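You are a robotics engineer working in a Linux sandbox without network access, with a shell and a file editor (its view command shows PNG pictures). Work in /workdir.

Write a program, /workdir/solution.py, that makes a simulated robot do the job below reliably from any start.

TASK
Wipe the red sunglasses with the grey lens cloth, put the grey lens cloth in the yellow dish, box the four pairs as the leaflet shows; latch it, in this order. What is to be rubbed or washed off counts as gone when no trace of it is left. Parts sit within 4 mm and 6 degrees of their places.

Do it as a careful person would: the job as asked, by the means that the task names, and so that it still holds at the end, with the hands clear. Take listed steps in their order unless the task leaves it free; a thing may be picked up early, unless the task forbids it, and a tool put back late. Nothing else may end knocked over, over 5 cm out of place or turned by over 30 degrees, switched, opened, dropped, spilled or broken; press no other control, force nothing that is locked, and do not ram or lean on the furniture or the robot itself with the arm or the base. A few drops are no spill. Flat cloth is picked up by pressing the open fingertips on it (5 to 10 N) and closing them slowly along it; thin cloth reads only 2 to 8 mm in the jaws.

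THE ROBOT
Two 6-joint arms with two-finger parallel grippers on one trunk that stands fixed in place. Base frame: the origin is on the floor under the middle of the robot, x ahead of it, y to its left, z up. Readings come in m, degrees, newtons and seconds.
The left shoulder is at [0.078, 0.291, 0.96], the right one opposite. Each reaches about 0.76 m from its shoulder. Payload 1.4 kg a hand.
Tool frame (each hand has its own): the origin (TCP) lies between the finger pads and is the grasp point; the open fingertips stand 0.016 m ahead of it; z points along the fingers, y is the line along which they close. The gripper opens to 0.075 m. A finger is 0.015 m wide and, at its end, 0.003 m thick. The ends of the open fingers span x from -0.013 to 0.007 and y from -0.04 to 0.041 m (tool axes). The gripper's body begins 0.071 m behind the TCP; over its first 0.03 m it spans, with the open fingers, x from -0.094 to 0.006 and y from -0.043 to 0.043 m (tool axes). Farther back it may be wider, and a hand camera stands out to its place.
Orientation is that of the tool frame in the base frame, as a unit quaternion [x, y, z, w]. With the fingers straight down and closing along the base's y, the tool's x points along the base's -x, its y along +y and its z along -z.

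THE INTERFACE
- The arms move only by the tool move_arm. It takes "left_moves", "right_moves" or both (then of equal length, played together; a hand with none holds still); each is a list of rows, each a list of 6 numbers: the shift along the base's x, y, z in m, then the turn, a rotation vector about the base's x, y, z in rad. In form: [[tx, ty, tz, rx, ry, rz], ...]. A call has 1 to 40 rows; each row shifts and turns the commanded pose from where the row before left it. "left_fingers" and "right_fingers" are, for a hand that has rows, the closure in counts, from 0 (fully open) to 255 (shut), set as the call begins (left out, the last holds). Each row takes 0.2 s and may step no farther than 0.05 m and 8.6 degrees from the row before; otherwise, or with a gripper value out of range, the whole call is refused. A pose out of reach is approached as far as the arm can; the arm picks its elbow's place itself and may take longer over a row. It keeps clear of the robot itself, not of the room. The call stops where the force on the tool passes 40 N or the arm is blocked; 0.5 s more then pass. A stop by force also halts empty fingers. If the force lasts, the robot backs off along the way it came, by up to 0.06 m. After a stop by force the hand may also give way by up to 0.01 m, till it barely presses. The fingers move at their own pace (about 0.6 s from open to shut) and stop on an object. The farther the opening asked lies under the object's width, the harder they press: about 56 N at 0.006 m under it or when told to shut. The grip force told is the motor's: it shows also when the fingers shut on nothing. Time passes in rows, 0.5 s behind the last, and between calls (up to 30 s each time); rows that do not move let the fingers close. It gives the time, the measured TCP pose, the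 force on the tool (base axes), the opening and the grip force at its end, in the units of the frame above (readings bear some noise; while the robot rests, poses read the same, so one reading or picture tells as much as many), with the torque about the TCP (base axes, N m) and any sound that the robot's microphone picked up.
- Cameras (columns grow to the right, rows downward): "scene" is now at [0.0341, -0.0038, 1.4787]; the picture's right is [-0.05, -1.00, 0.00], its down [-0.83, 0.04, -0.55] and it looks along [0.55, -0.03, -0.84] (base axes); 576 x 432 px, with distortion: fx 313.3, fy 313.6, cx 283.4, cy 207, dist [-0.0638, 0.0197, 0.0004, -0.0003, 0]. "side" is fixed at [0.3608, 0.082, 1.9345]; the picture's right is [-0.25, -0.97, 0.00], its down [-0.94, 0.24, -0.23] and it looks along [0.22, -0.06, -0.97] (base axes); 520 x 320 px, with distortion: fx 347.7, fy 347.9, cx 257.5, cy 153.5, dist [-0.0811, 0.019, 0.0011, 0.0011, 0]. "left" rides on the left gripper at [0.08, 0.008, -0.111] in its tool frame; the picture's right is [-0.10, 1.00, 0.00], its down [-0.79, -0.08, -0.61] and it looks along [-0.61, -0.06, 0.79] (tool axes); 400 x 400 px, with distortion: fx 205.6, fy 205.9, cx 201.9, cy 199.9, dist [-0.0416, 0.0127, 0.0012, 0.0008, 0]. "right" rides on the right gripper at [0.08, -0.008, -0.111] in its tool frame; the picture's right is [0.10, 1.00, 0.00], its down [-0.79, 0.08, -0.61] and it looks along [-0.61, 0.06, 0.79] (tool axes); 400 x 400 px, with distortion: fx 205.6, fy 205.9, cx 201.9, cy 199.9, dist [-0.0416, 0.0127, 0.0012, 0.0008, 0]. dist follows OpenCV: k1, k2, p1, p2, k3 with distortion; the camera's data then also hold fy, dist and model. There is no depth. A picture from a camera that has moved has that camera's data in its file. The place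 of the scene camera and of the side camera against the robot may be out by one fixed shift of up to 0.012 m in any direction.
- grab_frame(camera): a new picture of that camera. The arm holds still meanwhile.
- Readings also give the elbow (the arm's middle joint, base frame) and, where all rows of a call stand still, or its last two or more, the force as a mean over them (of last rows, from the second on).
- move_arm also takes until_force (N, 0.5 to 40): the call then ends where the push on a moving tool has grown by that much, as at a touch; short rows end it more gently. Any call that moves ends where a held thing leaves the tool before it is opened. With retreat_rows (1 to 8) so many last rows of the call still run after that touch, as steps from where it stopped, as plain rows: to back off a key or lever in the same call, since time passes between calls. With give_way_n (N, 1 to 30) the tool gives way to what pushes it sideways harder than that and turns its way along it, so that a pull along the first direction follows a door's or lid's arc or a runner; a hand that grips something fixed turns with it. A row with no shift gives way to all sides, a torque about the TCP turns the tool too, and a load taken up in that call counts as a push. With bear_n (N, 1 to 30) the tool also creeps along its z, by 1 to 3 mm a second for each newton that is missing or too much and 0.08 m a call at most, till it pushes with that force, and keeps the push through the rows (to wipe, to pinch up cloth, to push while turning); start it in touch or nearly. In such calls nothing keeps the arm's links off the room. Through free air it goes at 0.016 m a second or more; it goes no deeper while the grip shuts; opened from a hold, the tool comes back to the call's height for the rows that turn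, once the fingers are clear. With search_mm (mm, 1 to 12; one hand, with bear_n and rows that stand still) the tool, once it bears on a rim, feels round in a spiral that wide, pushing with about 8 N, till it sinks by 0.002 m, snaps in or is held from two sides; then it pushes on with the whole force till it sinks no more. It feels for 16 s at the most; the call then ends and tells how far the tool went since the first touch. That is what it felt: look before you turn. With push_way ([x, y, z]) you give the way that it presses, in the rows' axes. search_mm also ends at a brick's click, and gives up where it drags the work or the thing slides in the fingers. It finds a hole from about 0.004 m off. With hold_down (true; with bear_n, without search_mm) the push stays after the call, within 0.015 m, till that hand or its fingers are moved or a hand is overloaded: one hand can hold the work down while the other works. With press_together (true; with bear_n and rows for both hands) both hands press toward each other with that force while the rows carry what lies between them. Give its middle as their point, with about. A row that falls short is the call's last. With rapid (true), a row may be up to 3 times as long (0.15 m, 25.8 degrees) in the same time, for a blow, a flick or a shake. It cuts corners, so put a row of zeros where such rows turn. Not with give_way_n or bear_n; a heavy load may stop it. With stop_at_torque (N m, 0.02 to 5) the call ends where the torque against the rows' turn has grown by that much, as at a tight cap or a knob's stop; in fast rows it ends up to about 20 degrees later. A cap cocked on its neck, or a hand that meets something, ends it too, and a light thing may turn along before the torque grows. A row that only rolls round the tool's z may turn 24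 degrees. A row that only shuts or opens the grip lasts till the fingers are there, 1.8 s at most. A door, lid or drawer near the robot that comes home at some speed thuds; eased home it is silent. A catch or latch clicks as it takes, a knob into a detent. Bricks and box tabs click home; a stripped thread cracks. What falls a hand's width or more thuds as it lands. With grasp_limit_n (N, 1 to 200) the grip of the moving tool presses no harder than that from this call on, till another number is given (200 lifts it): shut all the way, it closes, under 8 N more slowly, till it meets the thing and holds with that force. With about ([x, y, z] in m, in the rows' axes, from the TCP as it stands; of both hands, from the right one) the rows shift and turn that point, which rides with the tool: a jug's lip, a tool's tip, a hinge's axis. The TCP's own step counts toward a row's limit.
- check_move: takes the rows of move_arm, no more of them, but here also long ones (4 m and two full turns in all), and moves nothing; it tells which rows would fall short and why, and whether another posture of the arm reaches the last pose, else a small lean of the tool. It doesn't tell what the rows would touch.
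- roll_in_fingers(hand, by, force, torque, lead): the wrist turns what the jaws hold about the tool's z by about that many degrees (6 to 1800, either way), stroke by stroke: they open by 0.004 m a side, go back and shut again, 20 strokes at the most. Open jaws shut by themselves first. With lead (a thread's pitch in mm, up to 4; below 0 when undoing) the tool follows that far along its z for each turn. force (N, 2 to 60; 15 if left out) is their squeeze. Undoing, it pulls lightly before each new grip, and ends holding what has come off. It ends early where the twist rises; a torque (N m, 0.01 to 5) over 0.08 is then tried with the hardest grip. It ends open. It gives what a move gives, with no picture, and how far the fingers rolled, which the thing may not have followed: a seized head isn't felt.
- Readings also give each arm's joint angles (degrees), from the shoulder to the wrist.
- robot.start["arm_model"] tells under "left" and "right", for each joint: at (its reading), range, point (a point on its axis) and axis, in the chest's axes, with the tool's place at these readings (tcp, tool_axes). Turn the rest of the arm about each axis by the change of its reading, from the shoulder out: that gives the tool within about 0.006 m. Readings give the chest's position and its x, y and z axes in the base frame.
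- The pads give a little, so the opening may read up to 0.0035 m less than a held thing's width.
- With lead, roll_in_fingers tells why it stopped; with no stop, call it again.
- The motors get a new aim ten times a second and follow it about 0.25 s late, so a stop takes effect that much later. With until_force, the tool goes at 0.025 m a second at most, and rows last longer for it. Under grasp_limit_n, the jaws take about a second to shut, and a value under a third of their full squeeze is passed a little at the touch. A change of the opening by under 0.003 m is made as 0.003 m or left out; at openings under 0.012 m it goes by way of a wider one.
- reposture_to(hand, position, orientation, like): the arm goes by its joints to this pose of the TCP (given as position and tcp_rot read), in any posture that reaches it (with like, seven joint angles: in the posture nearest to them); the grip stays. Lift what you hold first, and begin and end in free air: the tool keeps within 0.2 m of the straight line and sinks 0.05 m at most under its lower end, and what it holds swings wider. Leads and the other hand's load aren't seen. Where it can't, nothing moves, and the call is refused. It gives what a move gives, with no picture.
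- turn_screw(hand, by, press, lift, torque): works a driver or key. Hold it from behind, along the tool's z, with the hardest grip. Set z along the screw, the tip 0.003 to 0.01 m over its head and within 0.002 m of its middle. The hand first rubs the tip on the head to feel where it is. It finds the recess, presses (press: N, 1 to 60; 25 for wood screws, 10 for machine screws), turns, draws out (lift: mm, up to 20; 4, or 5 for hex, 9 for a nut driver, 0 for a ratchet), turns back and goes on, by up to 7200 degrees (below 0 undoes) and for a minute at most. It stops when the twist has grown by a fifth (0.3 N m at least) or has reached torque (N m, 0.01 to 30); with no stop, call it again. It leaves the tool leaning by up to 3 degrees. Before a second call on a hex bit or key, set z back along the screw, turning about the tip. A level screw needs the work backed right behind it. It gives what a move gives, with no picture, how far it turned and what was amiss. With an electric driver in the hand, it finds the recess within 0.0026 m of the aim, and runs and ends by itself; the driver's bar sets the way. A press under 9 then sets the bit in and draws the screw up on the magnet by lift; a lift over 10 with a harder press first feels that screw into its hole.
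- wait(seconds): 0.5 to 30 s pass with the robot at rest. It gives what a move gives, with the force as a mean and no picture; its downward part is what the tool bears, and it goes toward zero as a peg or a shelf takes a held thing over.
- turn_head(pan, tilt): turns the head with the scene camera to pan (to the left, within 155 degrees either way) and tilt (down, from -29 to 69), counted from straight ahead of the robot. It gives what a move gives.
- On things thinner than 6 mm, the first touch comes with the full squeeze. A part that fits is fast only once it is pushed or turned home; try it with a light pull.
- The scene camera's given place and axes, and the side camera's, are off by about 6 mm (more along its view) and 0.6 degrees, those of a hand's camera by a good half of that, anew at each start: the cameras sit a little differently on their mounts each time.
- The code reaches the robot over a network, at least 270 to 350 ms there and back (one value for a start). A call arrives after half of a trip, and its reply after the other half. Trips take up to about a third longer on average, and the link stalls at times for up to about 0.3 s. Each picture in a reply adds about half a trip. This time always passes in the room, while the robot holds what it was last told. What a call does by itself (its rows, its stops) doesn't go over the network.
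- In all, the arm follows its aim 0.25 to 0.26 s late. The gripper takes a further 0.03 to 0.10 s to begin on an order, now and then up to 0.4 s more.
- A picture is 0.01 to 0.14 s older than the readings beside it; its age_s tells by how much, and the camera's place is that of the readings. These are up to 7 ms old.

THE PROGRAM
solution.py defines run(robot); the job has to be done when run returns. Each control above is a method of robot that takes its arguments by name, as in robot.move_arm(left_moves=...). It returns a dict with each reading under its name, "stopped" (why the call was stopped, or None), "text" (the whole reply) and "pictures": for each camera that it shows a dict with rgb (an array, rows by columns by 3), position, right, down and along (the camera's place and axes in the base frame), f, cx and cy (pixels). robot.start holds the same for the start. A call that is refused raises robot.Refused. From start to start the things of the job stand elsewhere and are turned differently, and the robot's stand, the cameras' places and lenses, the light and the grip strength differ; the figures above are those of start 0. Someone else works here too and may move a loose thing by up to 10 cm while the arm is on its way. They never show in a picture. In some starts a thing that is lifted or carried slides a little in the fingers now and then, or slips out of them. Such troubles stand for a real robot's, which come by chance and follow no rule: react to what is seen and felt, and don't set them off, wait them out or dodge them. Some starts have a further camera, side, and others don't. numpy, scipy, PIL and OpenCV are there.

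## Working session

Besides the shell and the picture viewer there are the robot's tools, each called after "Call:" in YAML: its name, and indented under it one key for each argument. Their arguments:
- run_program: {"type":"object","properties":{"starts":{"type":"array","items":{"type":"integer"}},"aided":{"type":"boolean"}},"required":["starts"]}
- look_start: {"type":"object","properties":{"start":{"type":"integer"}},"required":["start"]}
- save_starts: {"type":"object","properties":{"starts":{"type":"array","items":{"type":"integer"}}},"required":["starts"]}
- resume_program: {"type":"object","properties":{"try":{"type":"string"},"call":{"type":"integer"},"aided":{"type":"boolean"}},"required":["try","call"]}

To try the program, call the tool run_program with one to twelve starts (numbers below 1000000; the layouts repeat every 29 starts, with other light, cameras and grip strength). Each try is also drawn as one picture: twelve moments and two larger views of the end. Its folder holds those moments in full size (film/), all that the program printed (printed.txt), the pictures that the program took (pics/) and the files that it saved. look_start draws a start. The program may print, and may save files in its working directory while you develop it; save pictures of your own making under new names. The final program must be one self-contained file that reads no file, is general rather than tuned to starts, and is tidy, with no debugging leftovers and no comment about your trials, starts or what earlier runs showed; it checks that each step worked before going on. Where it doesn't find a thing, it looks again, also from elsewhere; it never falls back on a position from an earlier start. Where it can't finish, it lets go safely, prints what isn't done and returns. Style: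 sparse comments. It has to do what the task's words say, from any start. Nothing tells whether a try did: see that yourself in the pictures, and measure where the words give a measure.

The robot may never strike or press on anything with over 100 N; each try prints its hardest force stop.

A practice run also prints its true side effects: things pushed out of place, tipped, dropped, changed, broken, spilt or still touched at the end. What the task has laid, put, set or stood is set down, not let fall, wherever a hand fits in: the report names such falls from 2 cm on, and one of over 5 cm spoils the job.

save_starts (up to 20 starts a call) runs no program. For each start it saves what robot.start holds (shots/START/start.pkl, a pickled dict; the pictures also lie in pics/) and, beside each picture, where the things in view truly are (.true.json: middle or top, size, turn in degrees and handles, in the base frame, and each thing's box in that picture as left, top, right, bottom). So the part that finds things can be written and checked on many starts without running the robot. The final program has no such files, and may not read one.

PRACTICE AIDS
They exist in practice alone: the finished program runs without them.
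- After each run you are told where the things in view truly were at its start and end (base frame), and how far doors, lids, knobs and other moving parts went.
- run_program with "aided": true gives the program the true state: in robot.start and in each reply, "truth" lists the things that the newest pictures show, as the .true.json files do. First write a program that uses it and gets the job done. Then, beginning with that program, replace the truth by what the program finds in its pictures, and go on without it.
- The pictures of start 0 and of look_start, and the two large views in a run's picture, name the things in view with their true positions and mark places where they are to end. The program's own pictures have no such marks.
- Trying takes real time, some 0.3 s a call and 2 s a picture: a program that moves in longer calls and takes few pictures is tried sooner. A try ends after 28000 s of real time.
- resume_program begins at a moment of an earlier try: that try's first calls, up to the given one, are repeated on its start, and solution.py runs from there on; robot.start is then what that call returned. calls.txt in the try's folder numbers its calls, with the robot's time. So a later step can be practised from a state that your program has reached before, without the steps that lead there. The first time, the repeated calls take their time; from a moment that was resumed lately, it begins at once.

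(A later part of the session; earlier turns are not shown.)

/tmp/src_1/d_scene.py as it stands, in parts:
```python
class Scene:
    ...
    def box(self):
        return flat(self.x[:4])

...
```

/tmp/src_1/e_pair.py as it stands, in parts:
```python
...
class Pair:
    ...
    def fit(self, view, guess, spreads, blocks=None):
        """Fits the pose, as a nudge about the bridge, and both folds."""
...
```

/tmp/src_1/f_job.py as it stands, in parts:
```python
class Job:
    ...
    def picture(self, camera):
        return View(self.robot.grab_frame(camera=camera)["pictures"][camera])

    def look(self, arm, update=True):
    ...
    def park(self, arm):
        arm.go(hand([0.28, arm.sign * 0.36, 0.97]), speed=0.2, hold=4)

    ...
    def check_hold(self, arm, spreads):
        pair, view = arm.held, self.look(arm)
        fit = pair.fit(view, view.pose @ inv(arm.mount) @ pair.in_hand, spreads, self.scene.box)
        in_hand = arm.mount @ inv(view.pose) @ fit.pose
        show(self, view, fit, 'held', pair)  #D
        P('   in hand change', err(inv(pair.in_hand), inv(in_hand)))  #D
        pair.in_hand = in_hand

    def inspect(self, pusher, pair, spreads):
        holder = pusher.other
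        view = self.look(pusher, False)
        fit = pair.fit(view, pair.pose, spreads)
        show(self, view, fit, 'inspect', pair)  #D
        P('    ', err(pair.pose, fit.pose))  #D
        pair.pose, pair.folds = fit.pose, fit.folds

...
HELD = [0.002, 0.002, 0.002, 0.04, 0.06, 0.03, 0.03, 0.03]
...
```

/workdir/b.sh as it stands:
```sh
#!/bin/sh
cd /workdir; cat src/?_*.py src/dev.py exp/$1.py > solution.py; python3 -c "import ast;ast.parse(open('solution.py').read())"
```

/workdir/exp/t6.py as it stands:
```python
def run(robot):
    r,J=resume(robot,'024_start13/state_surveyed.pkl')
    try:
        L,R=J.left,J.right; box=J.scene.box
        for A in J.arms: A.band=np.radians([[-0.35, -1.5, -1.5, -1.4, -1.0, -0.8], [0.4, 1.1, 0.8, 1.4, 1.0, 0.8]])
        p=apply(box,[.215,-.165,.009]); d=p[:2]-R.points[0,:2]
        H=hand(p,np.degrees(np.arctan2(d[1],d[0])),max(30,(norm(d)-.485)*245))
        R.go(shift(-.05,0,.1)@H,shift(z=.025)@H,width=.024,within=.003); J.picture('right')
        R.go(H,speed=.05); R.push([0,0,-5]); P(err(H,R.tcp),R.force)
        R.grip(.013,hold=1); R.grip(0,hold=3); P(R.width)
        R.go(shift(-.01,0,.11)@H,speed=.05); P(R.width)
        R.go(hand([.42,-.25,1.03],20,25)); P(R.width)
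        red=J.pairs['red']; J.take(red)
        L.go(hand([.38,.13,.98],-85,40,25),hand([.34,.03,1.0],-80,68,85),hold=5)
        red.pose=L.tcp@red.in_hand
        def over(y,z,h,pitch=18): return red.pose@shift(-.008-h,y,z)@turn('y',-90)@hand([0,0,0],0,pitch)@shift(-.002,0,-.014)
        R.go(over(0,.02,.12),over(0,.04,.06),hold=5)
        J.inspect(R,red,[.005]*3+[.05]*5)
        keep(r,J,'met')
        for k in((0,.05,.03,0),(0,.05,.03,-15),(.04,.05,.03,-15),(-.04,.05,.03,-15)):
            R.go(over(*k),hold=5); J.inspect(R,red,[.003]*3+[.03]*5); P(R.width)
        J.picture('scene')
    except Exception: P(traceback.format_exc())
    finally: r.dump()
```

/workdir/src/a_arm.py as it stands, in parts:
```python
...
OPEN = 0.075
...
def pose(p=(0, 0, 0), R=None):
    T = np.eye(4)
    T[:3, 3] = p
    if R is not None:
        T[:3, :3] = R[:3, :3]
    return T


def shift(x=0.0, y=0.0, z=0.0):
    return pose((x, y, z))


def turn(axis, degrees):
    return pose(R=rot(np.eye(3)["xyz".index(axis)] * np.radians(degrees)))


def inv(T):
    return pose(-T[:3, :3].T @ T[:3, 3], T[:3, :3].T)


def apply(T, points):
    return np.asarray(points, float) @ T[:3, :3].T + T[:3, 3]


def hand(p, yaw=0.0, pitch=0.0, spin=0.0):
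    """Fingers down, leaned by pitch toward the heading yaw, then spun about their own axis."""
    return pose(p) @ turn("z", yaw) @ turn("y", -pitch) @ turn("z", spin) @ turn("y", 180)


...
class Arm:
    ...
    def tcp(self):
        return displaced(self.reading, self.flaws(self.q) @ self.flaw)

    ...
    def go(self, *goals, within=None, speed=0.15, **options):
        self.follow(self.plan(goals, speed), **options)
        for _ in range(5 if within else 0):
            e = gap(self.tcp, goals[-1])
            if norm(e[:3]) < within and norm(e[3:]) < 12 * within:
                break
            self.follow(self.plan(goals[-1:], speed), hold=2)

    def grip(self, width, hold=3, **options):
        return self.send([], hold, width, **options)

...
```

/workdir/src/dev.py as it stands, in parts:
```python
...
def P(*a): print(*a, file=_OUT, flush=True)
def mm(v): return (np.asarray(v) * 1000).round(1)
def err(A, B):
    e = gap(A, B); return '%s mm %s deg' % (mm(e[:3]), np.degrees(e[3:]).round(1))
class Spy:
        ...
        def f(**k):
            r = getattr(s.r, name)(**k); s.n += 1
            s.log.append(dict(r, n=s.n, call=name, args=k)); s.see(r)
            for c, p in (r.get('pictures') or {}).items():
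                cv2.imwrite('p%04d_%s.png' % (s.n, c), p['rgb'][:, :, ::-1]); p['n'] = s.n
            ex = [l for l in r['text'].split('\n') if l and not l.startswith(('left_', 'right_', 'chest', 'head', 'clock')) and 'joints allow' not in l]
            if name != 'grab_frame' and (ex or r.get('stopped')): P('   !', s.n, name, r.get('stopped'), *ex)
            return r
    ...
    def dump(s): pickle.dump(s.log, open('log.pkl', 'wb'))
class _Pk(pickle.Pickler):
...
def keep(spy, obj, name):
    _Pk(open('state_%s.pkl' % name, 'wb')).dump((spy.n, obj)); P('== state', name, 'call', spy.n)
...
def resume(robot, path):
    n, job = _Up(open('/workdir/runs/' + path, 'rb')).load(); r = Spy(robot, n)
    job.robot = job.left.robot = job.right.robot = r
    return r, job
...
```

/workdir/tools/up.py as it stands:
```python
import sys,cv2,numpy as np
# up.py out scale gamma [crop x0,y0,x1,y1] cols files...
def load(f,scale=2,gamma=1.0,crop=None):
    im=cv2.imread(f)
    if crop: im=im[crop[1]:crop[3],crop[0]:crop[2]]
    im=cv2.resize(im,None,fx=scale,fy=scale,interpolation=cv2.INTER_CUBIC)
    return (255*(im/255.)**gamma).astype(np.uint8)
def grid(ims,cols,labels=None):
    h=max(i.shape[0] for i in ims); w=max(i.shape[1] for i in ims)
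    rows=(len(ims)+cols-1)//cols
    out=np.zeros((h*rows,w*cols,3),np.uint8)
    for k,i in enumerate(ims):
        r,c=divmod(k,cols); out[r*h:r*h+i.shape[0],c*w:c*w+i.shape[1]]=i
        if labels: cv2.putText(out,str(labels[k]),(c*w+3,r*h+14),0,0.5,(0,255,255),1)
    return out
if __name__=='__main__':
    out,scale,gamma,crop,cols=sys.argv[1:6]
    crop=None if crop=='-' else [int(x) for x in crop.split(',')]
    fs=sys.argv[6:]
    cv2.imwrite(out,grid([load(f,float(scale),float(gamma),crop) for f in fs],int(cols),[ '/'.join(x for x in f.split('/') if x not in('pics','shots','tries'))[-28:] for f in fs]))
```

View /tmp/a.png

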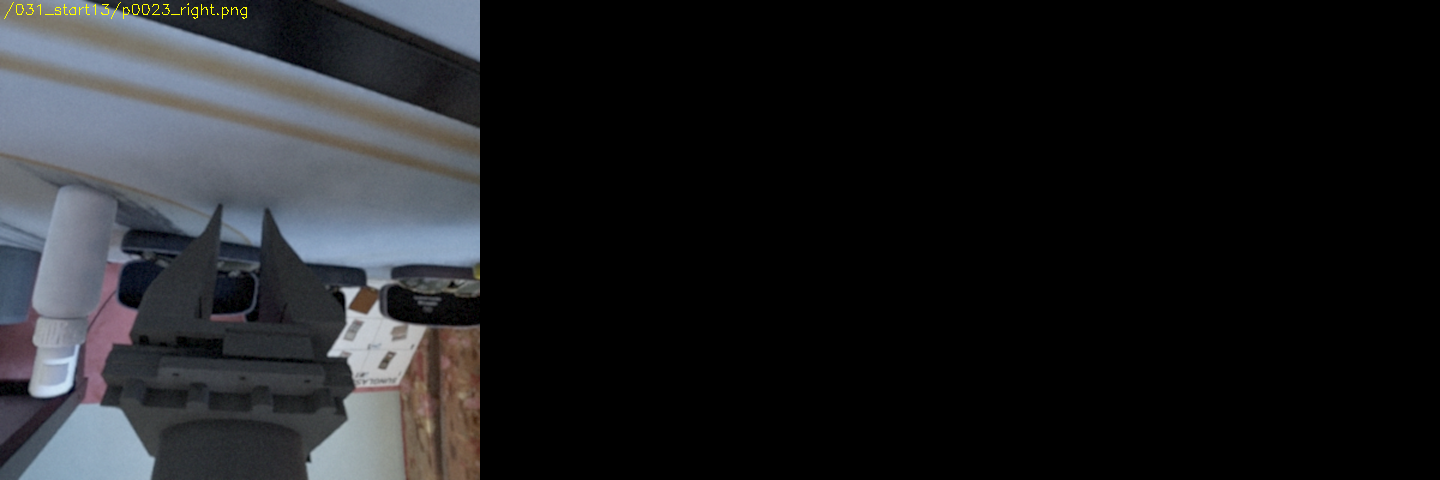

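```bash
cd /workdir && sed -i "s/R.go(shift(-.01,0,.11)@H,speed=.05)/R.go(shift(-.015,0,.11)@H@turn('y',-12),speed=.05)/; s/R.go(shift(-.05,0,.1)@H,/R.go(shift(-.05,0,.1)@H@turn('y',-8),/" exp/t6.py; ./b.sh t6
```

```text
(no output)
```

Call:
resume_program:
  try: "024_start13"
  call: 16
  aided: true

```text
start 13: the program ran to its end; ended at 102 s after 26 calls; force stops 0; side effects: co red is still touched; grey cloth is still touched; picture: runs/032_start13/film.png
truly, at the start (base frame, m): red sunglasses middle [0.426, 0.195, 0.776], turned -90.0 degrees; dish top [0.686, 0.219, 0.754], turned -90.0 degrees; green sunglasses middle [0.426, -0.195, 0.776], turned -90.0 degrees; orange sunglasses middle [0.423, 0.365, 0.775], turned -90.0 degrees; white sunglasses middle [0.426, -0.37, 0.776], turned -90.0 degrees; red sunglasses right temple middle [0.515, 0.27, 0.775], turned to 0.0 degrees (shut 88.0, open 0.0); orange sunglasses left temple middle [0.51, 0.301, 0.776], turned to 0.0 degrees (shut 84.0, open 0.0); red sunglasses left temple middle [0.515, 0.12, 0.775], turned to 0.0 degrees (shut 84.0, open 0.0); sunglasses box middle [0.487, 0.0, 0.769], turned -90.0 degrees; padded display board middle [0.487, 0.0, 0.751], turned -90.0 degrees; green sunglasses right temple middle [0.515, -0.12, 0.776], turned to 0.0 degrees (shut 88.0, open 0.0); orange sunglasses right temple middle [0.51, 0.429, 0.776], turned to 0.0 degrees (shut 88.0, open 0.0); brass clasp middle [0.63, 0.0, 0.991], turned to 90.0 degrees (shut 0.0, open 90.0); sunglasses box lid middle [0.623, 0.0, 0.877], turned to 100.0 degrees (shut 0.0, open 100.0); green sunglasses left temple middle [0.515, -0.27, 0.776], turned to 0.0 degrees (shut 84.0, open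 0.0); white sunglasses right temple middle [0.515, -0.295, 0.775], turned to 0.0 degrees (shut 88.0, open 0.0)
truly, at the end (base frame, m): red sunglasses middle [0.342, 0.019, 0.982], turned -18.0 degrees; dish top [0.686, 0.219, 0.754], turned -90.0 degrees; green sunglasses middle [0.426, -0.195, 0.776], turned -90.0 degrees; orange sunglasses middle [0.423, 0.365, 0.775], turned -90.0 degrees; white sunglasses middle [0.426, -0.37, 0.776], turned -90.0 degrees; red sunglasses right temple middle [0.272, 0.08, 0.912], turned to 0.4 degrees (shut 88.0, open 0.0); red sunglasses left temple middle [0.412, 0.034, 0.891], turned to 0.4 degrees (shut 84.0, open 0.0); sunglasses box middle [0.487, 0.0, 0.769], turned -90.0 degrees; brass clasp middle [0.63, 0.0, 0.992], turned to 90.0 degrees (shut 0.0, open 90.0); padded display board middle [0.487, 0.0, 0.751], turned -90.0 degrees; sunglasses box lid middle [0.623, 0.0, 0.877], turned to 100.0 degrees (shut 0.0, open 100.0); green sunglasses right temple middle [0.515, -0.12, 0.776], turned to 0.0 degrees (shut 88.0, open 0.0); orange sunglasses left temple middle [0.51, 0.301, 0.776], turned to 0.0 degrees (shut 84.0, open 0.0); green sunglasses left temple middle [0.515, -0.27, 0.776], turned to 0.0 degrees (shut 84.0, open 0.0); white sunglasses right temple middle [0.515, -0.295, 0.775], turned to 0.0 degrees (shut 88.0, open 0.0)
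truly, parts that move: red sunglasses right temple turns from 88 (shut) to 0 (open) degrees: 0 at the start, 0 to 0.4 on the way, 0.4 at the end; orange sunglasses left temple turns from 84 (shut) to 0 (open) degrees: 0 at the start, 0 to 0 on the way, 0 at the end; red sunglasses left temple turns from 84 (shut) to 0 (open) degrees: 0 at the start, 0 to 0.4 on the way, 0.4 at the end; green sunglasses right temple turns from 88 (shut) to 0 (open) degrees: 0 at the start, 0 to 0 on the way, 0 at the end; orange sunglasses right temple turns from 88 (shut) to 0 (open) degrees: 0 at the start, 0 to 0 on the way, 0 at the end; brass clasp turns from 0 (shut) to 90 (open) degrees: 90 at the start, 90 to 90 on the way, 90 at the end; sunglasses box lid turns from 0 (shut) to 100 (open) degrees: 100 at the start, 100 to 100 on the way, 100 at the end; green sunglasses left temple turns from 84 (shut) to 0 (open) degrees: 0 at the start, 0 to 0 on the way, 0 at the end
```

```bash
cd /workdir && cat runs/032_start13/out.txt; python3 tools/up.py /tmp/a.png 1.2 0.7 - 3 $(ls runs/032_start13/p*_right.png | tail -5)
```

```text
[14.9  3.1  4.5] mm [ 1. -4.  0.] deg [-0.3  0.5  8.9]
0.0015
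0.0015
0.0015
31 scene 169/0.89 surprise [2.8 0.9 0. ] [ 0.1 -0.5  0. ] box [ 0.4893 -0.0013  0.7586 -0.0011]
31 near 128/0.90 red rel box [-61.  194.9  -0.1] [0.  0.1 0. ] folds [ 0. -0.] | TRUE(0) [-61. 195.  23.] yaw 0.0 tilt 0 folds [0.0, 0.0]
grasp err [ 0.1  1.3 -0.4] mm [-0.2 -0.3 -0.1] deg
width 0.0034
37 scene 144/0.82 surprise [0.6 0.4 1.3] [-0.1 -0.   0.3] box [ 0.4887 -0.0011  0.7607  0.0002]
37 held 72/0.84 red rel box [-59.2 196.6  59.7] [ 0.7 -2.1  1.7] folds [0. 0.] | TRUE(0) [-60. 196.  83.] yaw 2.0 tilt 2 folds [0.4, 0.4]
   in hand change [ 1.  -0.5  0.7] mm [-0.5  2.5 -1.4] deg
40 inspect 124/0.68 red rel box [-155.3   -3.4  218. ] [-34.5  61.1  68.1] folds [0. 0.] | TRUE(0) [-145.   19.  229.] yaw 72.0 tilt 66 folds [0.4, 0.4]
     [ 0.6 -4.2  2.1] mm [ 0.9 -0.5  1.2] deg
== state met call 40
42 inspect 97/0.51 red rel box [-155.1   -3.5  217.4] [-34.3  60.8  68.3] folds [-0.  0.] | TRUE(0) [-145.   19.  229.] yaw 72.0 tilt 66 folds [0.4, 0.4]
     [ 0.2 -0.1 -0.7] mm [ 0.4 -0.2  0.1] deg
0.0014
Traceback (most recent call last):
  File "solution.py", line 937, in run
    R.go(over(*k),hold=5); J.inspect(R,red,[.003]*3+[.03]*5); P(R.width)
    ~~~~^^^^^^^^^^^^^^^^^
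  File "solution.py", line 217, in go
    self.follow(self.plan(goals, speed), **options)
                ~~~~~~~~~^^^^^^^^^^^^^^
  File "solution.py", line 213, in plan
    raise Failed("the %s hand can't reach %s" % (self.side, goal[:3, 3].round(2)))
<run_path>.Failed: the right hand can't reach [0.35 0.02 1.05]
```

View /tmp/a.png

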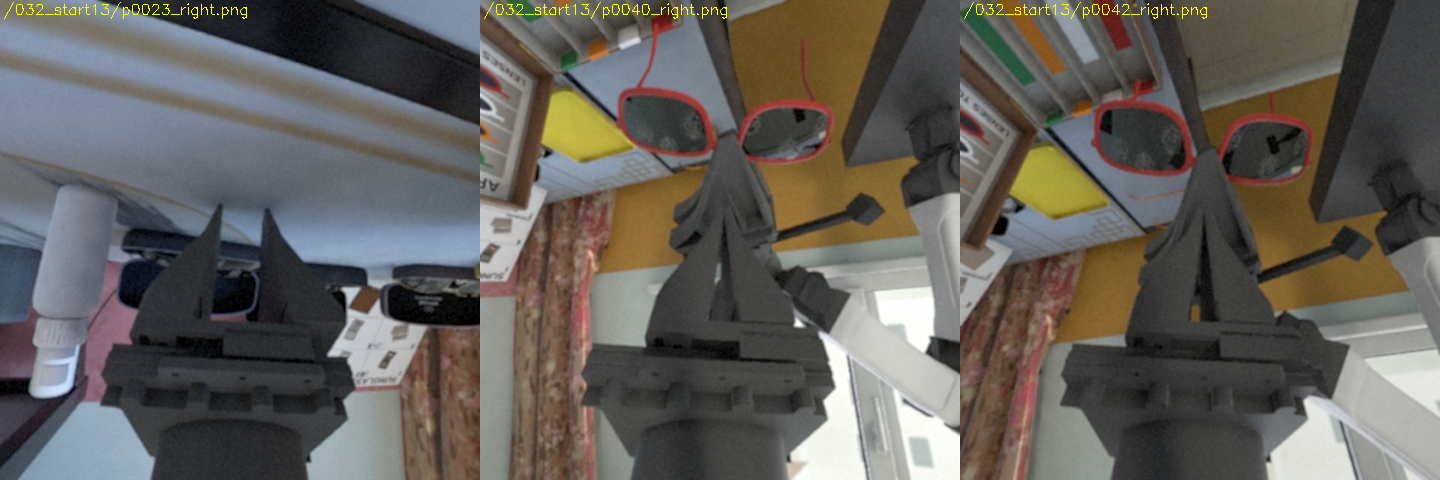

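```bash
cd /workdir && python3 tools/up.py /tmp/a.png 6 0.7 100,60,310,165 1 runs/032_start13/p004[02]_right.png
```

```text
(no output)
```

View /tmp/a.png

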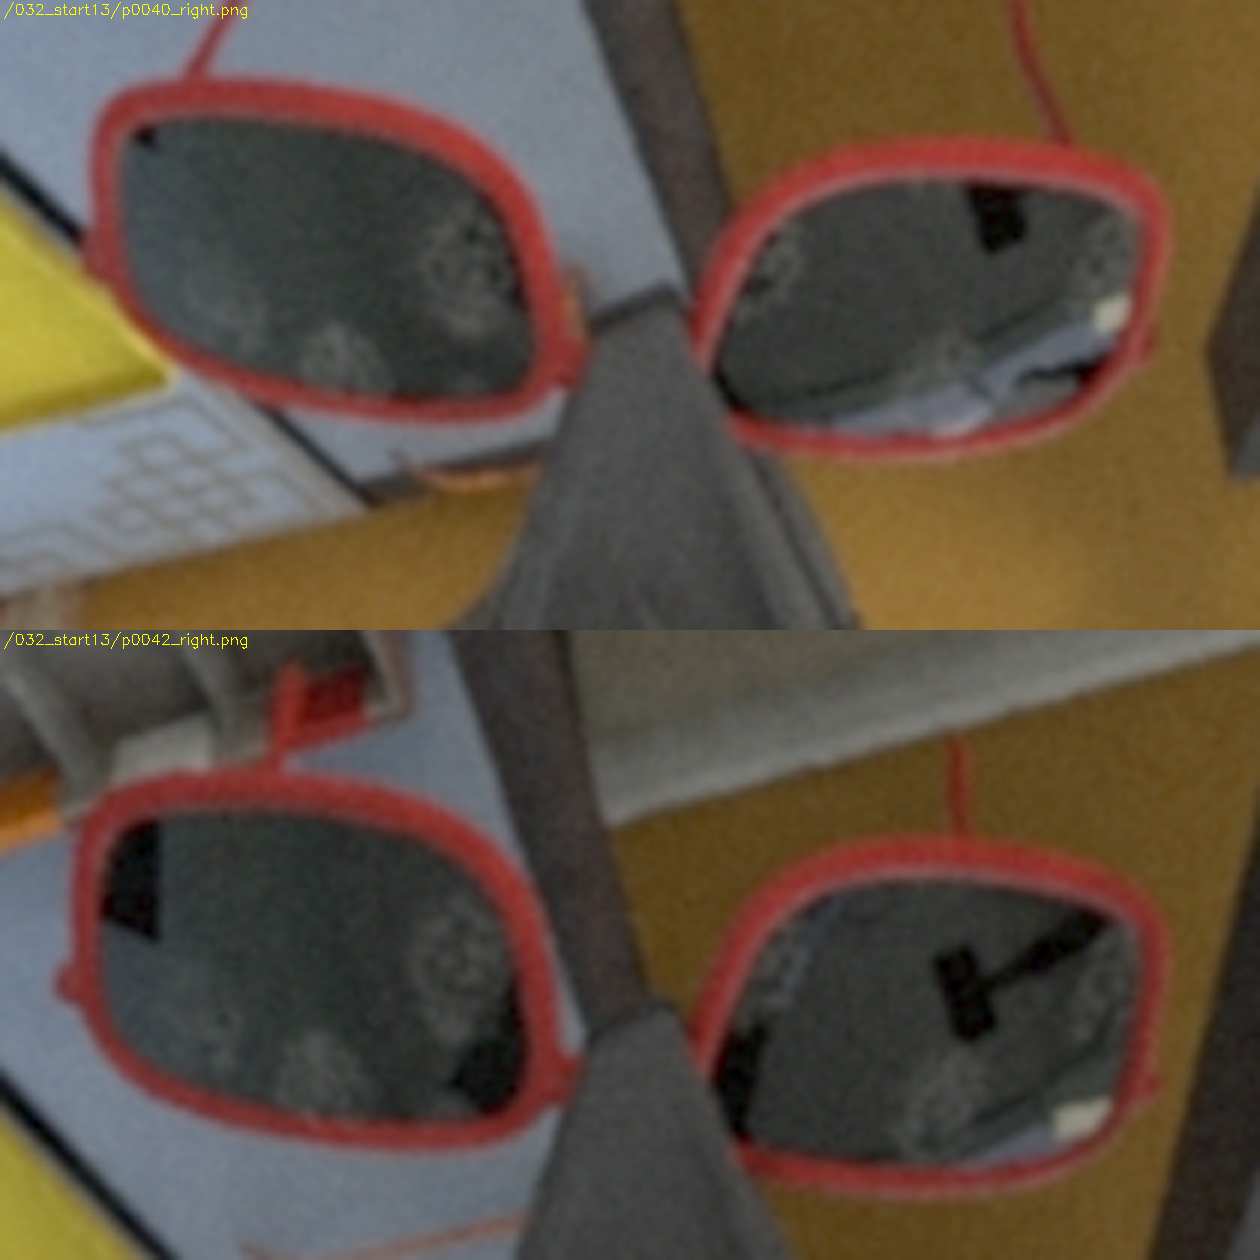

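```bash
cd /workdir && cat > exp/t7.py <<'E'
def run(robot):
    r,J=resume(robot,'032_start13/state_met.pkl')
    try:
        L,R=J.left,J.right; red=J.pairs['red']
        def over(y,z,h,pitch=18): return red.pose@shift(-.009+.012*abs(y)+1.68*y*y-h,y,z)@turn('y',-90)@hand([0,0,0],0,pitch)@shift(-.002,0,-.014)
        def check():
            R.go(over(0,.045,.02,3),hold=5); J.inspect(R,red,[.003]*3+[.05]*5); P(R.width,L.width)
        for s,d in((1,.002),(-1,.006),(1,.002),(-1,.006)):
            L0=L.tcp
            R.go(over(s*.04,.035,.04),hold=0); R.go(over(s*.04,.035,-d),speed=.04,learn=False); P('touch',mm(apply(inv(red.pose)@R.tcp,[.002,0,.014])),err(L0,L.tcp)); J.picture('right')
            pts=[(.02,.035),(.064,.035),(.064,.026),(.02,.026),(.022,.017),(.064,.017),(.062,.009),(.028,.009)]
            R.go(*(over(s*y,z,-d) for y,z in pts),speed=.04,learn=False); P('end',mm(apply(inv(red.pose)@R.tcp,[.002,0,.014])),err(L0,L.tcp))
            R.go(over(s*.03,.01,.03),speed=.05,hold=0)
            check()
        keep(r,J,'wiped')
    except Exception: P(traceback.format_exc())
    finally: r.dump()
E
./b.sh t7
```

```text
(no output)
```

Call:
resume_program:
  try: "032_start13"
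  call: 40
  aided: true

```text
start 13: the program ran to its end; ended at 168 s after 28 calls; force stops 0; side effects: co red is still touched; grey cloth is still touched; picture: runs/033_start13/film.png
truly, at the start (base frame, m): red sunglasses middle [0.426, 0.195, 0.776], turned -90.0 degrees; dish top [0.686, 0.219, 0.754], turned -90.0 degrees; green sunglasses middle [0.426, -0.195, 0.776], turned -90.0 degrees; orange sunglasses middle [0.423, 0.365, 0.775], turned -90.0 degrees; white sunglasses middle [0.426, -0.37, 0.776], turned -90.0 degrees; red sunglasses right temple middle [0.515, 0.27, 0.775], turned to 0.0 degrees (shut 88.0, open 0.0); orange sunglasses left temple middle [0.51, 0.301, 0.776], turned to 0.0 degrees (shut 84.0, open 0.0); red sunglasses left temple middle [0.515, 0.12, 0.775], turned to 0.0 degrees (shut 84.0, open 0.0); sunglasses box middle [0.487, 0.0, 0.769], turned -90.0 degrees; padded display board middle [0.487, 0.0, 0.751], turned -90.0 degrees; green sunglasses right temple middle [0.515, -0.12, 0.776], turned to 0.0 degrees (shut 88.0, open 0.0); orange sunglasses right temple middle [0.51, 0.429, 0.776], turned to 0.0 degrees (shut 88.0, open 0.0); brass clasp middle [0.63, 0.0, 0.991], turned to 90.0 degrees (shut 0.0, open 90.0); sunglasses box lid middle [0.623, 0.0, 0.877], turned to 100.0 degrees (shut 0.0, open 100.0); green sunglasses left temple middle [0.515, -0.27, 0.776], turned to 0.0 degrees (shut 84.0, open 0.0); white sunglasses right temple middle [0.515, -0.295, 0.775], turned to 0.0 degrees (shut 88.0, open 0.0)
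truly, at the end (base frame, m): red sunglasses middle [0.344, 0.022, 0.974], turned -16.0 degrees; dish top [0.686, 0.219, 0.754], turned -90.0 degrees; green sunglasses middle [0.426, -0.195, 0.776], turned -90.0 degrees; orange sunglasses middle [0.423, 0.365, 0.775], turned -90.0 degrees; white sunglasses middle [0.426, -0.37, 0.776], turned -90.0 degrees; red sunglasses right temple middle [0.273, 0.083, 0.907], turned to 0.6 degrees (shut 88.0, open 0.0); red sunglasses left temple middle [0.413, 0.042, 0.883], turned to 0.2 degrees (shut 84.0, open 0.0); sunglasses box middle [0.487, 0.0, 0.769], turned -90.0 degrees; padded display board middle [0.487, 0.0, 0.751], turned -90.0 degrees; brass clasp middle [0.63, 0.0, 0.992], turned to 90.0 degrees (shut 0.0, open 90.0); sunglasses box lid middle [0.623, 0.0, 0.877], turned to 100.0 degrees (shut 0.0, open 100.0); green sunglasses right temple middle [0.515, -0.12, 0.776], turned to 0.0 degrees (shut 88.0, open 0.0); orange sunglasses left temple middle [0.51, 0.301, 0.776], turned to 0.0 degrees (shut 84.0, open 0.0); green sunglasses left temple middle [0.515, -0.27, 0.776], turned to 0.0 degrees (shut 84.0, open 0.0); white sunglasses right temple middle [0.515, -0.295, 0.775], turned to 0.0 degrees (shut 88.0, open 0.0)
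truly, parts that move: red sunglasses right temple turns from 88 (shut) to 0 (open) degrees: 0 at the start, 0 to 0.6 on the way, 0.6 at the end; orange sunglasses left temple turns from 84 (shut) to 0 (open) degrees: 0 at the start, 0 to 0 on the way, 0 at the end; red sunglasses left temple turns from 84 (shut) to 0 (open) degrees: 0 at the start, 0 to 0.4 on the way, 0.2 at the end; green sunglasses right temple turns from 88 (shut) to 0 (open) degrees: 0 at the start, 0 to 0 on the way, 0 at the end; orange sunglasses right temple turns from 88 (shut) to 0 (open) degrees: 0 at the start, 0 to 0 on the way, 0 at the end; brass clasp turns from 0 (shut) to 90 (open) degrees: 90 at the start, 90 to 90 on the way, 90 at the end; sunglasses box lid turns from 0 (shut) to 100 (open) degrees: 100 at the start, 100 to 100 on the way, 100 at the end; green sunglasses left temple turns from 84 (shut) to 0 (open) degrees: 0 at the start, 0 to 0 on the way, 0 at the end
```

```bash
cd /workdir && cat runs/033_start13/out.txt; python3 tools/up.py /tmp/a.png 3 0.7 80,70,330,200 2 runs/033_start13/p*_right.png
```

```text
touch [-7.7 38.7 37.8] [ 2.3  0.8 -3.4] mm [ 0.8 -0.1  1.1] deg
end [-8.  27.1 11.2] [ 2.6  1.6 -4.9] mm [1.  0.1 1.3] deg
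47 inspect 103/0.55 red rel box [-151.5   -1.6  212.1] [-33.9  59.2  70. ] folds [-0.  0.] | TRUE(0) [-142.   21.  223.] yaw 73.0 tilt 64 folds [0.4, 0.5]
     [ 3.8  1.8 -5.9] mm [ 2.  -0.5  1.3] deg
0.0014 0.0031
touch [ -7.5 -47.1  39.2] [-0.7  0.2 -1.1] mm [0.2 0.3 0.1] deg
end [ -5.9 -37.9  11.9] [-0.7  1.1 -4.1] mm [0.8 1.  0.7] deg
54 inspect 108/0.59 red rel box [-151.7   -0.9  209.4] [-32.7  58.6  70.8] folds [-1.  0.] | TRUE(0) [-143.   22.  221.] yaw 73.0 tilt 63 folds [0.3, 0.5]
     [-0.2  0.7 -2.8] mm [1.4 0.4 0.1] deg
0.0014 0.0031
touch [-9.3 37.3 40.7] [ 0.6  0.4 -0.4] mm [ 0.1 -0.3  0.2] deg
end [-10.   32.6  14. ] [ 1.5  0.7 -1.4] mm [ 0.4 -0.3  0.5] deg
61 inspect 105/0.58 red rel box [-152.1    0.1  208.8] [-32.6  57.7  71.1] folds [-1.  0.] | TRUE(0) [-143.   22.  221.] yaw 74.0 tilt 62 folds [0.2, 0.6]
     [-0.4  1.  -0.5] mm [ 0.7 -0.5  0.2] deg
0.0014 0.0032
touch [ -7.3 -47.9  40.8] [-0.3  0.1 -0.6] mm [0.2 0.4 0.2] deg
end [ -8.5 -39.   14.2] [-0.2  0.6 -2.1] mm [0.6 0.9 0.5] deg
68 inspect 111/0.61 red rel box [-152.4   -0.4  209.2] [-32.9  58.4  71.1] folds [-1.  0.] | TRUE(0) [-143.   22.  221.] yaw 74.0 tilt 63 folds [0.2, 0.6]
     [-0.2 -0.6  0.4] mm [-0.7  0.4  0.1] deg
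0.0014 0.0031
== state wiped call 68
```

View /tmp/a.png

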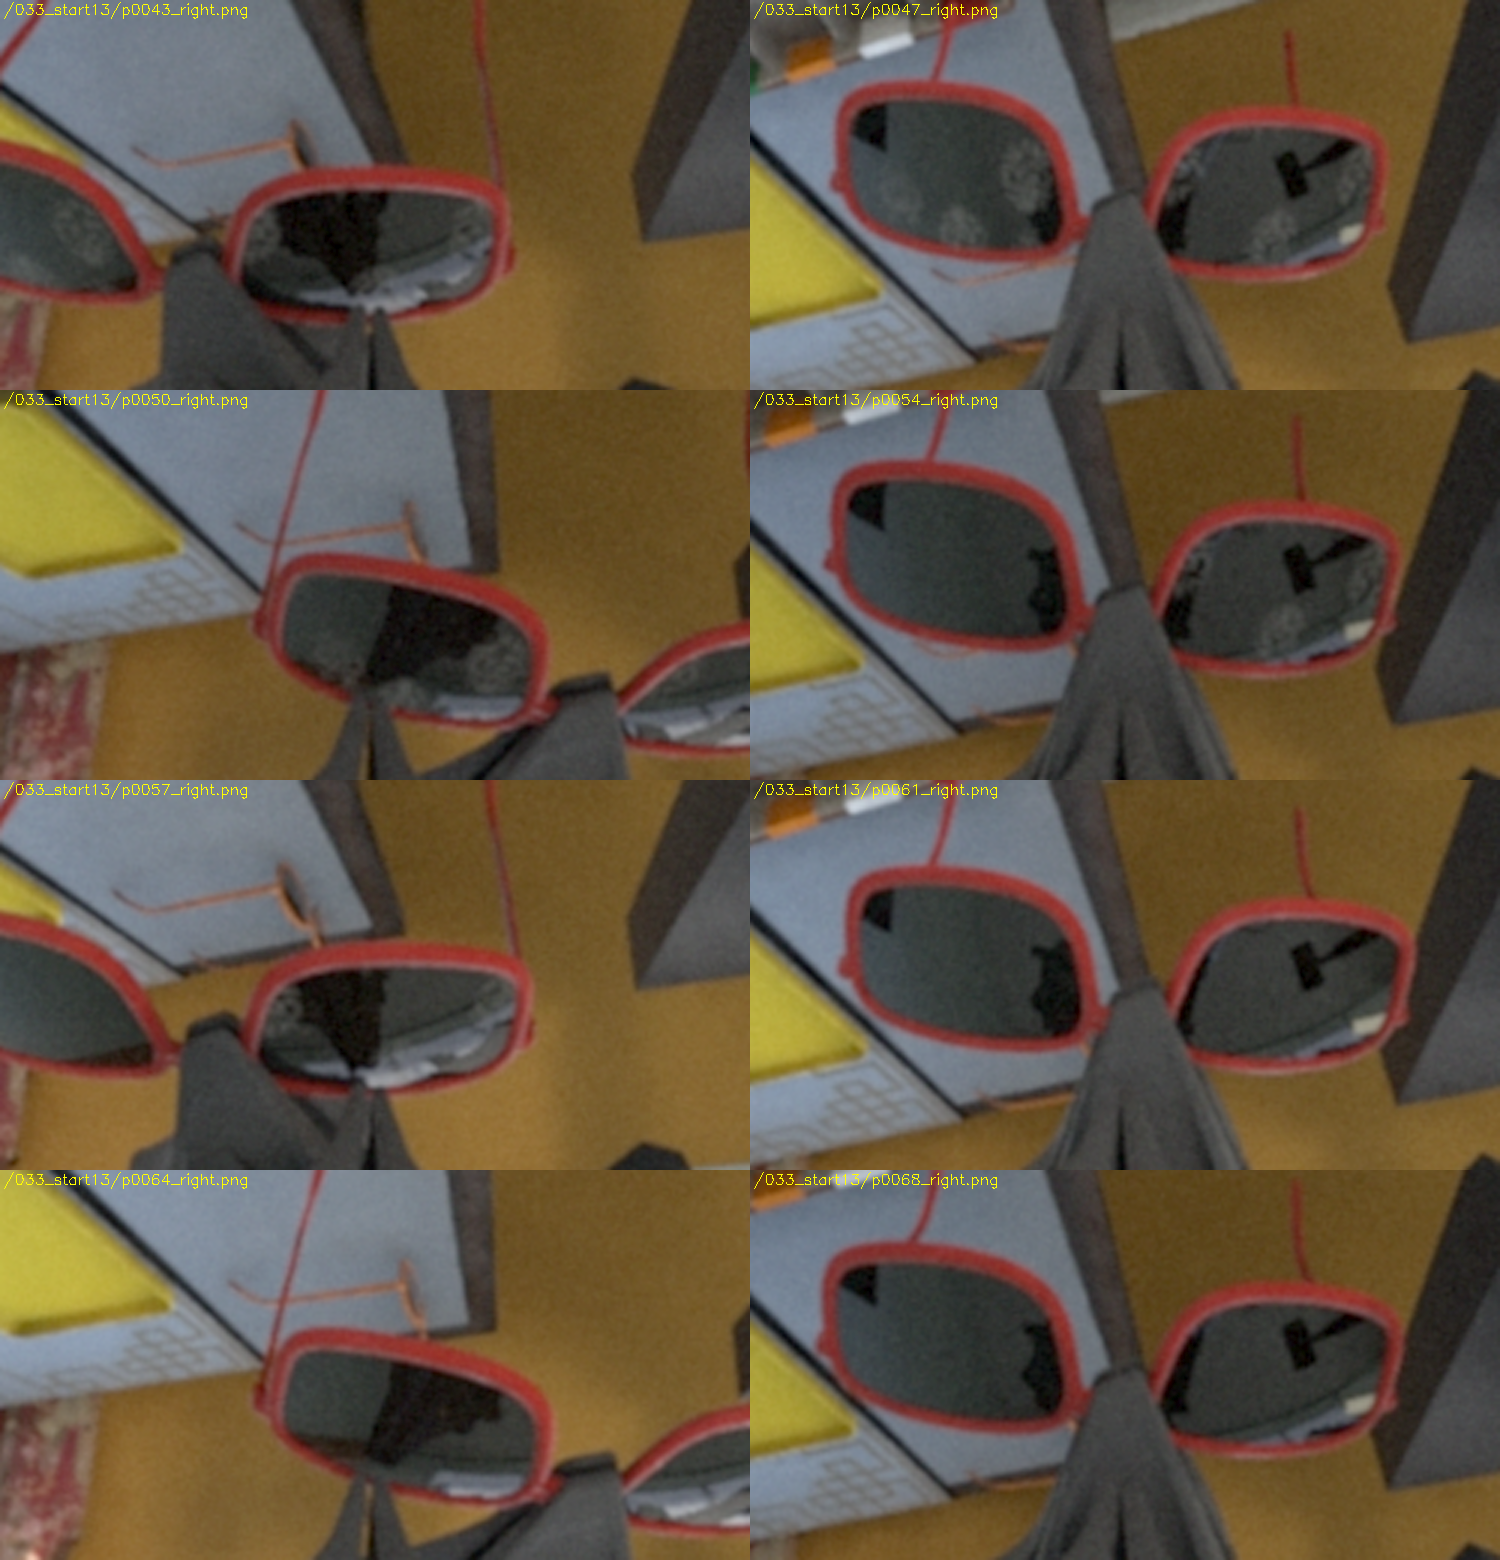

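```bash
cd /workdir
cat > exp/t8.py <<'E'
def run(robot):
    r,J=resume(robot,'032_start13/state_met.pkl')
    try:
        L,R=J.left,J.right; red=J.pairs['red']; views=[]
        def over(y,z,h,pitch=18): return red.pose@shift(-.009+.012*abs(y)+1.68*y*y-h,y,z)@turn('y',-90)@hand([0,0,0],0,pitch)@shift(-.002,0,-.014)
        def shots(tag):
            for y in np.linspace(-.075,.075,7):
                R.go(over(y,.035,.022,14),hold=4); v=J.look(R,False); f=red.fit(v,red.pose,[.003]*3+[.03]*5); views.append((tag,v,f.pose)); P(tag,y,f.count,f.share,err(red.pose,f.pose))
            red.pose=views[-4][2]
        shots('dirty')
        for s,d in((1,.005),(-1,.005)):
            R.go(over(s*.04,.035,.04),hold=0); R.go(over(s*.04,.032,-d),speed=.04,learn=False,hold=0)
            pts=[(.02,.032),(.064,.032),(.064,.024),(.02,.024),(.022,.016),(.064,.016),(.062,.008),(.028,.008)]
            R.go(*(over(s*y,z,-d) for y,z in pts),speed=.04,learn=False,hold=0)
            R.go(over(s*.03,.01,.03),speed=.05,hold=0)
        R.go(over(0,.04,.06),hold=5); J.inspect(R,red,[.005]*3+[.05]*5)
        shots('clean')
        _Pk(open('views.pkl','wb')).dump(views)
        R.go(over(0,.02,.13),hand([.34,-.2,1.03],60,35))
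        home=J.scene.box@shift(-.061,.195)
        L.go(hand([.38,.13,.98],-85,40,25),shift(z=.06)@home@inv(red.in_hand),hold=5); J.check_hold(L,HELD)
        L.go(shift(z=.006)@home@inv(red.in_hand),within=.002,speed=.05); L.go(shift(z=-.001)@home@inv(red.in_hand),speed=.02)
        L.grip(.02,hold=4); L.go(shift(z=.07)@L.tcp,speed=.08,hold=0); red.pose=home; L.held=None
        tip=np.array([.36,0,1.0])
        R.go(hand(tip,90,42)@shift(-.002,0,-.015),within=.003)
        L.go(hand(tip+[0,.11,-.02],-90,60),width=OPEN,hold=4); J.picture('left'); keep(r,J,'handover')
        for dy,dz in((0,.12),(0,.10),(0,.08),(0,.06),(0,.04),(.03,.04),(.05,.04),(.07,.04),(.05,.02),(.05,.07),(0,.022)):
            L.go(hand(tip+[0,dy,-dz],-90,60),width=OPEN,speed=.08); L.grip(0,hold=5); P(dy,dz,L.width,R.width)
            if dz!=.022: L.grip(OPEN)
        J.picture('left'); J.picture('scene')
        R.grip(.04); R.go(R.tcp@shift(z=-.08),speed=.08); P(L.width); J.park(R); keep(r,J,'handed')
    except Exception: P(traceback.format_exc())
    finally: r.dump()
E
./b.sh t8
```

```text
(no output)
```

Call:
resume_program:
  try: "032_start13"
  call: 40
  aided: true

```text
start 13: the program ran to its end; ended at 299 s after 86 calls; force stops 0; side effects: none; picture: runs/034_start13/film.png
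truly, at the start (base frame, m): red sunglasses middle [0.426, 0.195, 0.776], turned -90.0 degrees; dish top [0.686, 0.219, 0.754], turned -90.0 degrees; green sunglasses middle [0.426, -0.195, 0.776], turned -90.0 degrees; orange sunglasses middle [0.423, 0.365, 0.775], turned -90.0 degrees; white sunglasses middle [0.426, -0.37, 0.776], turned -90.0 degrees; red sunglasses right temple middle [0.515, 0.27, 0.775], turned to 0.0 degrees (shut 88.0, open 0.0); orange sunglasses left temple middle [0.51, 0.301, 0.776], turned to 0.0 degrees (shut 84.0, open 0.0); red sunglasses left temple middle [0.515, 0.12, 0.775], turned to 0.0 degrees (shut 84.0, open 0.0); sunglasses box middle [0.487, 0.0, 0.769], turned -90.0 degrees; padded display board middle [0.487, 0.0, 0.751], turned -90.0 degrees; green sunglasses right temple middle [0.515, -0.12, 0.776], turned to 0.0 degrees (shut 88.0, open 0.0); orange sunglasses right temple middle [0.51, 0.429, 0.776], turned to 0.0 degrees (shut 88.0, open 0.0); brass clasp middle [0.63, 0.0, 0.991], turned to 90.0 degrees (shut 0.0, open 90.0); sunglasses box lid middle [0.623, 0.0, 0.877], turned to 100.0 degrees (shut 0.0, open 100.0); green sunglasses left temple middle [0.515, -0.27, 0.776], turned to 0.0 degrees (shut 84.0, open 0.0); white sunglasses right temple middle [0.515, -0.295, 0.775], turned to 0.0 degrees (shut 88.0, open 0.0)
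truly, at the end (base frame, m): red sunglasses middle [0.425, 0.197, 0.776], turned -90.0 degrees; dish top [0.686, 0.219, 0.754], turned -90.0 degrees; green sunglasses middle [0.426, -0.195, 0.776], turned -90.0 degrees; orange sunglasses middle [0.423, 0.365, 0.775], turned -90.0 degrees; white sunglasses middle [0.426, -0.37, 0.776], turned -90.0 degrees; sunglasses box middle [0.487, 0.0, 0.769], turned -90.0 degrees; padded display board middle [0.487, 0.0, 0.751], turned -90.0 degrees; brass clasp middle [0.63, 0.0, 0.992], turned to 90.0 degrees (shut 0.0, open 90.0); green sunglasses right temple middle [0.515, -0.12, 0.776], turned to 0.0 degrees (shut 88.0, open 0.0); sunglasses box lid middle [0.623, 0.0, 0.877], turned to 100.0 degrees (shut 0.0, open 100.0); red sunglasses left temple middle [0.514, 0.122, 0.775], turned to 0.2 degrees (shut 84.0, open 0.0); white sunglasses right temple middle [0.515, -0.295, 0.775], turned to 0.0 degrees (shut 88.0, open 0.0); white sunglasses left temple middle [0.515, -0.445, 0.775], turned to 0.0 degrees (shut 84.0, open 0.0); green sunglasses left temple middle [0.515, -0.27, 0.776], turned to 0.0 degrees (shut 84.0, open 0.0); red sunglasses right temple middle [0.514, 0.271, 0.775], turned to 0.6 degrees (shut 88.0, open 0.0); orange sunglasses left temple middle [0.51, 0.301, 0.776], turned to 0.0 degrees (shut 84.0, open 0.0)
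truly, parts that move: red sunglasses right temple turns from 88 (shut) to 0 (open) degrees: 0 at the start, 0 to 0.6 on the way, 0.6 at the end; orange sunglasses left temple turns from 84 (shut) to 0 (open) degrees: 0 at the start, 0 to 0 on the way, 0 at the end; red sunglasses left temple turns from 84 (shut) to 0 (open) degrees: 0 at the start, 0 to 0.4 on the way, 0.2 at the end; green sunglasses right temple turns from 88 (shut) to 0 (open) degrees: 0 at the start, 0 to 0 on the way, 0 at the end; orange sunglasses right temple turns from 88 (shut) to 0 (open) degrees: 0 at the start, 0 to 0 on the way, 0 at the end; brass clasp turns from 0 (shut) to 90 (open) degrees: 90 at the start, 90 to 90 on the way, 90 at the end; sunglasses box lid turns from 0 (shut) to 100 (open) degrees: 100 at the start, 100 to 100 on the way, 100 at the end; green sunglasses left temple turns from 84 (shut) to 0 (open) degrees: 0 at the start, 0 to 0 on the way, 0 at the end
```

```bash
cd /workdir && cat runs/034_start13/out.txt; python3 tools/up.py /tmp/a.png 1.1 0.7 - 3 $(ls runs/034_start13/p0*.png | tail -3)
```

```text
dirty -0.075 141 0.7121212121212122 [ 1.2 -1.2  0.9] mm [ 0.2 -0.3 -0.2] deg
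dirty -0.05 141 0.7382198952879581 [ 0.6 -0.1  1.1] mm [ 0.6 -0.3  0.1] deg
dirty -0.025 149 0.7842105263157895 [0.  0.3 0.9] mm [ 0.4 -0.2 -0. ] deg
dirty 0.0 134 0.73224043715847 [ 0.5 -1.   0.8] mm [ 0.4 -0.3 -0.1] deg
dirty 0.024999999999999994 134 0.7243243243243244 [ 1.1 -0.7  0.8] mm [ 0.5 -0.2 -0.1] deg
dirty 0.04999999999999999 132 0.6910994764397905 [ 0.9 -0.2  0.1] mm [ 0.5 -0.2 -0.3] deg
dirty 0.075 143 0.7606382978723404 [ 0.7 -1.   0.6] mm [ 0.6 -0.2 -0.2] deg
64 inspect 123/0.68 red rel box [-152.4   -1.8  210.7] [-33.6  59.2  70.3] folds [0. 0.] | TRUE(0) [-142.   21.  222.] yaw 73.0 tilt 63 folds [0.3, 0.5]
     [ 2.4  2.6 -8.1] mm [1.9 0.  1.5] deg
clean -0.075 147 0.7424242424242424 [2.4 0.4 0.8] mm [ 0.3 -0.3 -0.1] deg
clean -0.05 147 0.7616580310880829 [0.7 0.9 1.4] mm [-0.1 -0.3 -0.2] deg
clean -0.025 145 0.7552083333333334 [1.1 1.1 0.9] mm [ 0.1 -0.3 -0.2] deg
clean 0.0 133 0.726775956284153 [1.2 0.2 0.6] mm [ 0.  -0.2 -0.1] deg
clean 0.024999999999999994 136 0.7391304347826086 [1.3 0.1 0.7] mm [-0.   0.   0.1] deg
clean 0.04999999999999999 135 0.7068062827225131 [1.6 0.9 0.1] mm [ 0.2  0.  -0.3] deg
clean 0.075 135 0.7068062827225131 [1.3 0.  0.2] mm [ 0.1  0.  -0.3] deg
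81 scene 152/0.78 surprise [ 0.3 -0.2  0.6] [-0.1 -0.2  0.1] box [ 0.4888 -0.0011  0.7608 -0.0001]
81 held 70/0.81 red rel box [-60.7 195.8  59.4] [-0.1 -1.3 -0.1] folds [0. 0.] | TRUE(0) [-61. 197.  83.] yaw 0.0 tilt 1 folds [0.2, 0.6]
   in hand change [0.1 0.2 0.2] mm [0.1 1.2 0.1] deg
== state handover call 89
0 0.12 0.0 0.0014
0 0.1 0.0011 0.0013
0 0.08 0.0052 0.0013
0 0.06 0.0153 0.0013
0 0.04 0.0239 0.0013
0.03 0.04 0.002 0.0014
0.05 0.04 0.0 0.0014
0.07 0.04 0.0 0.0014
0.05 0.02 0.0 0.0014
0.05 0.07 0.0 0.0014
0 0.022 0.0319 0.0013
   ! 125 move_arm stopped in row 8 (left hand): the held thing left the tool; the commanded pose is now the measured one stopped in row 8 (left hand): the held thing left the tool; the commanded pose is now the measured one
0.0484
== state handed call 126
```

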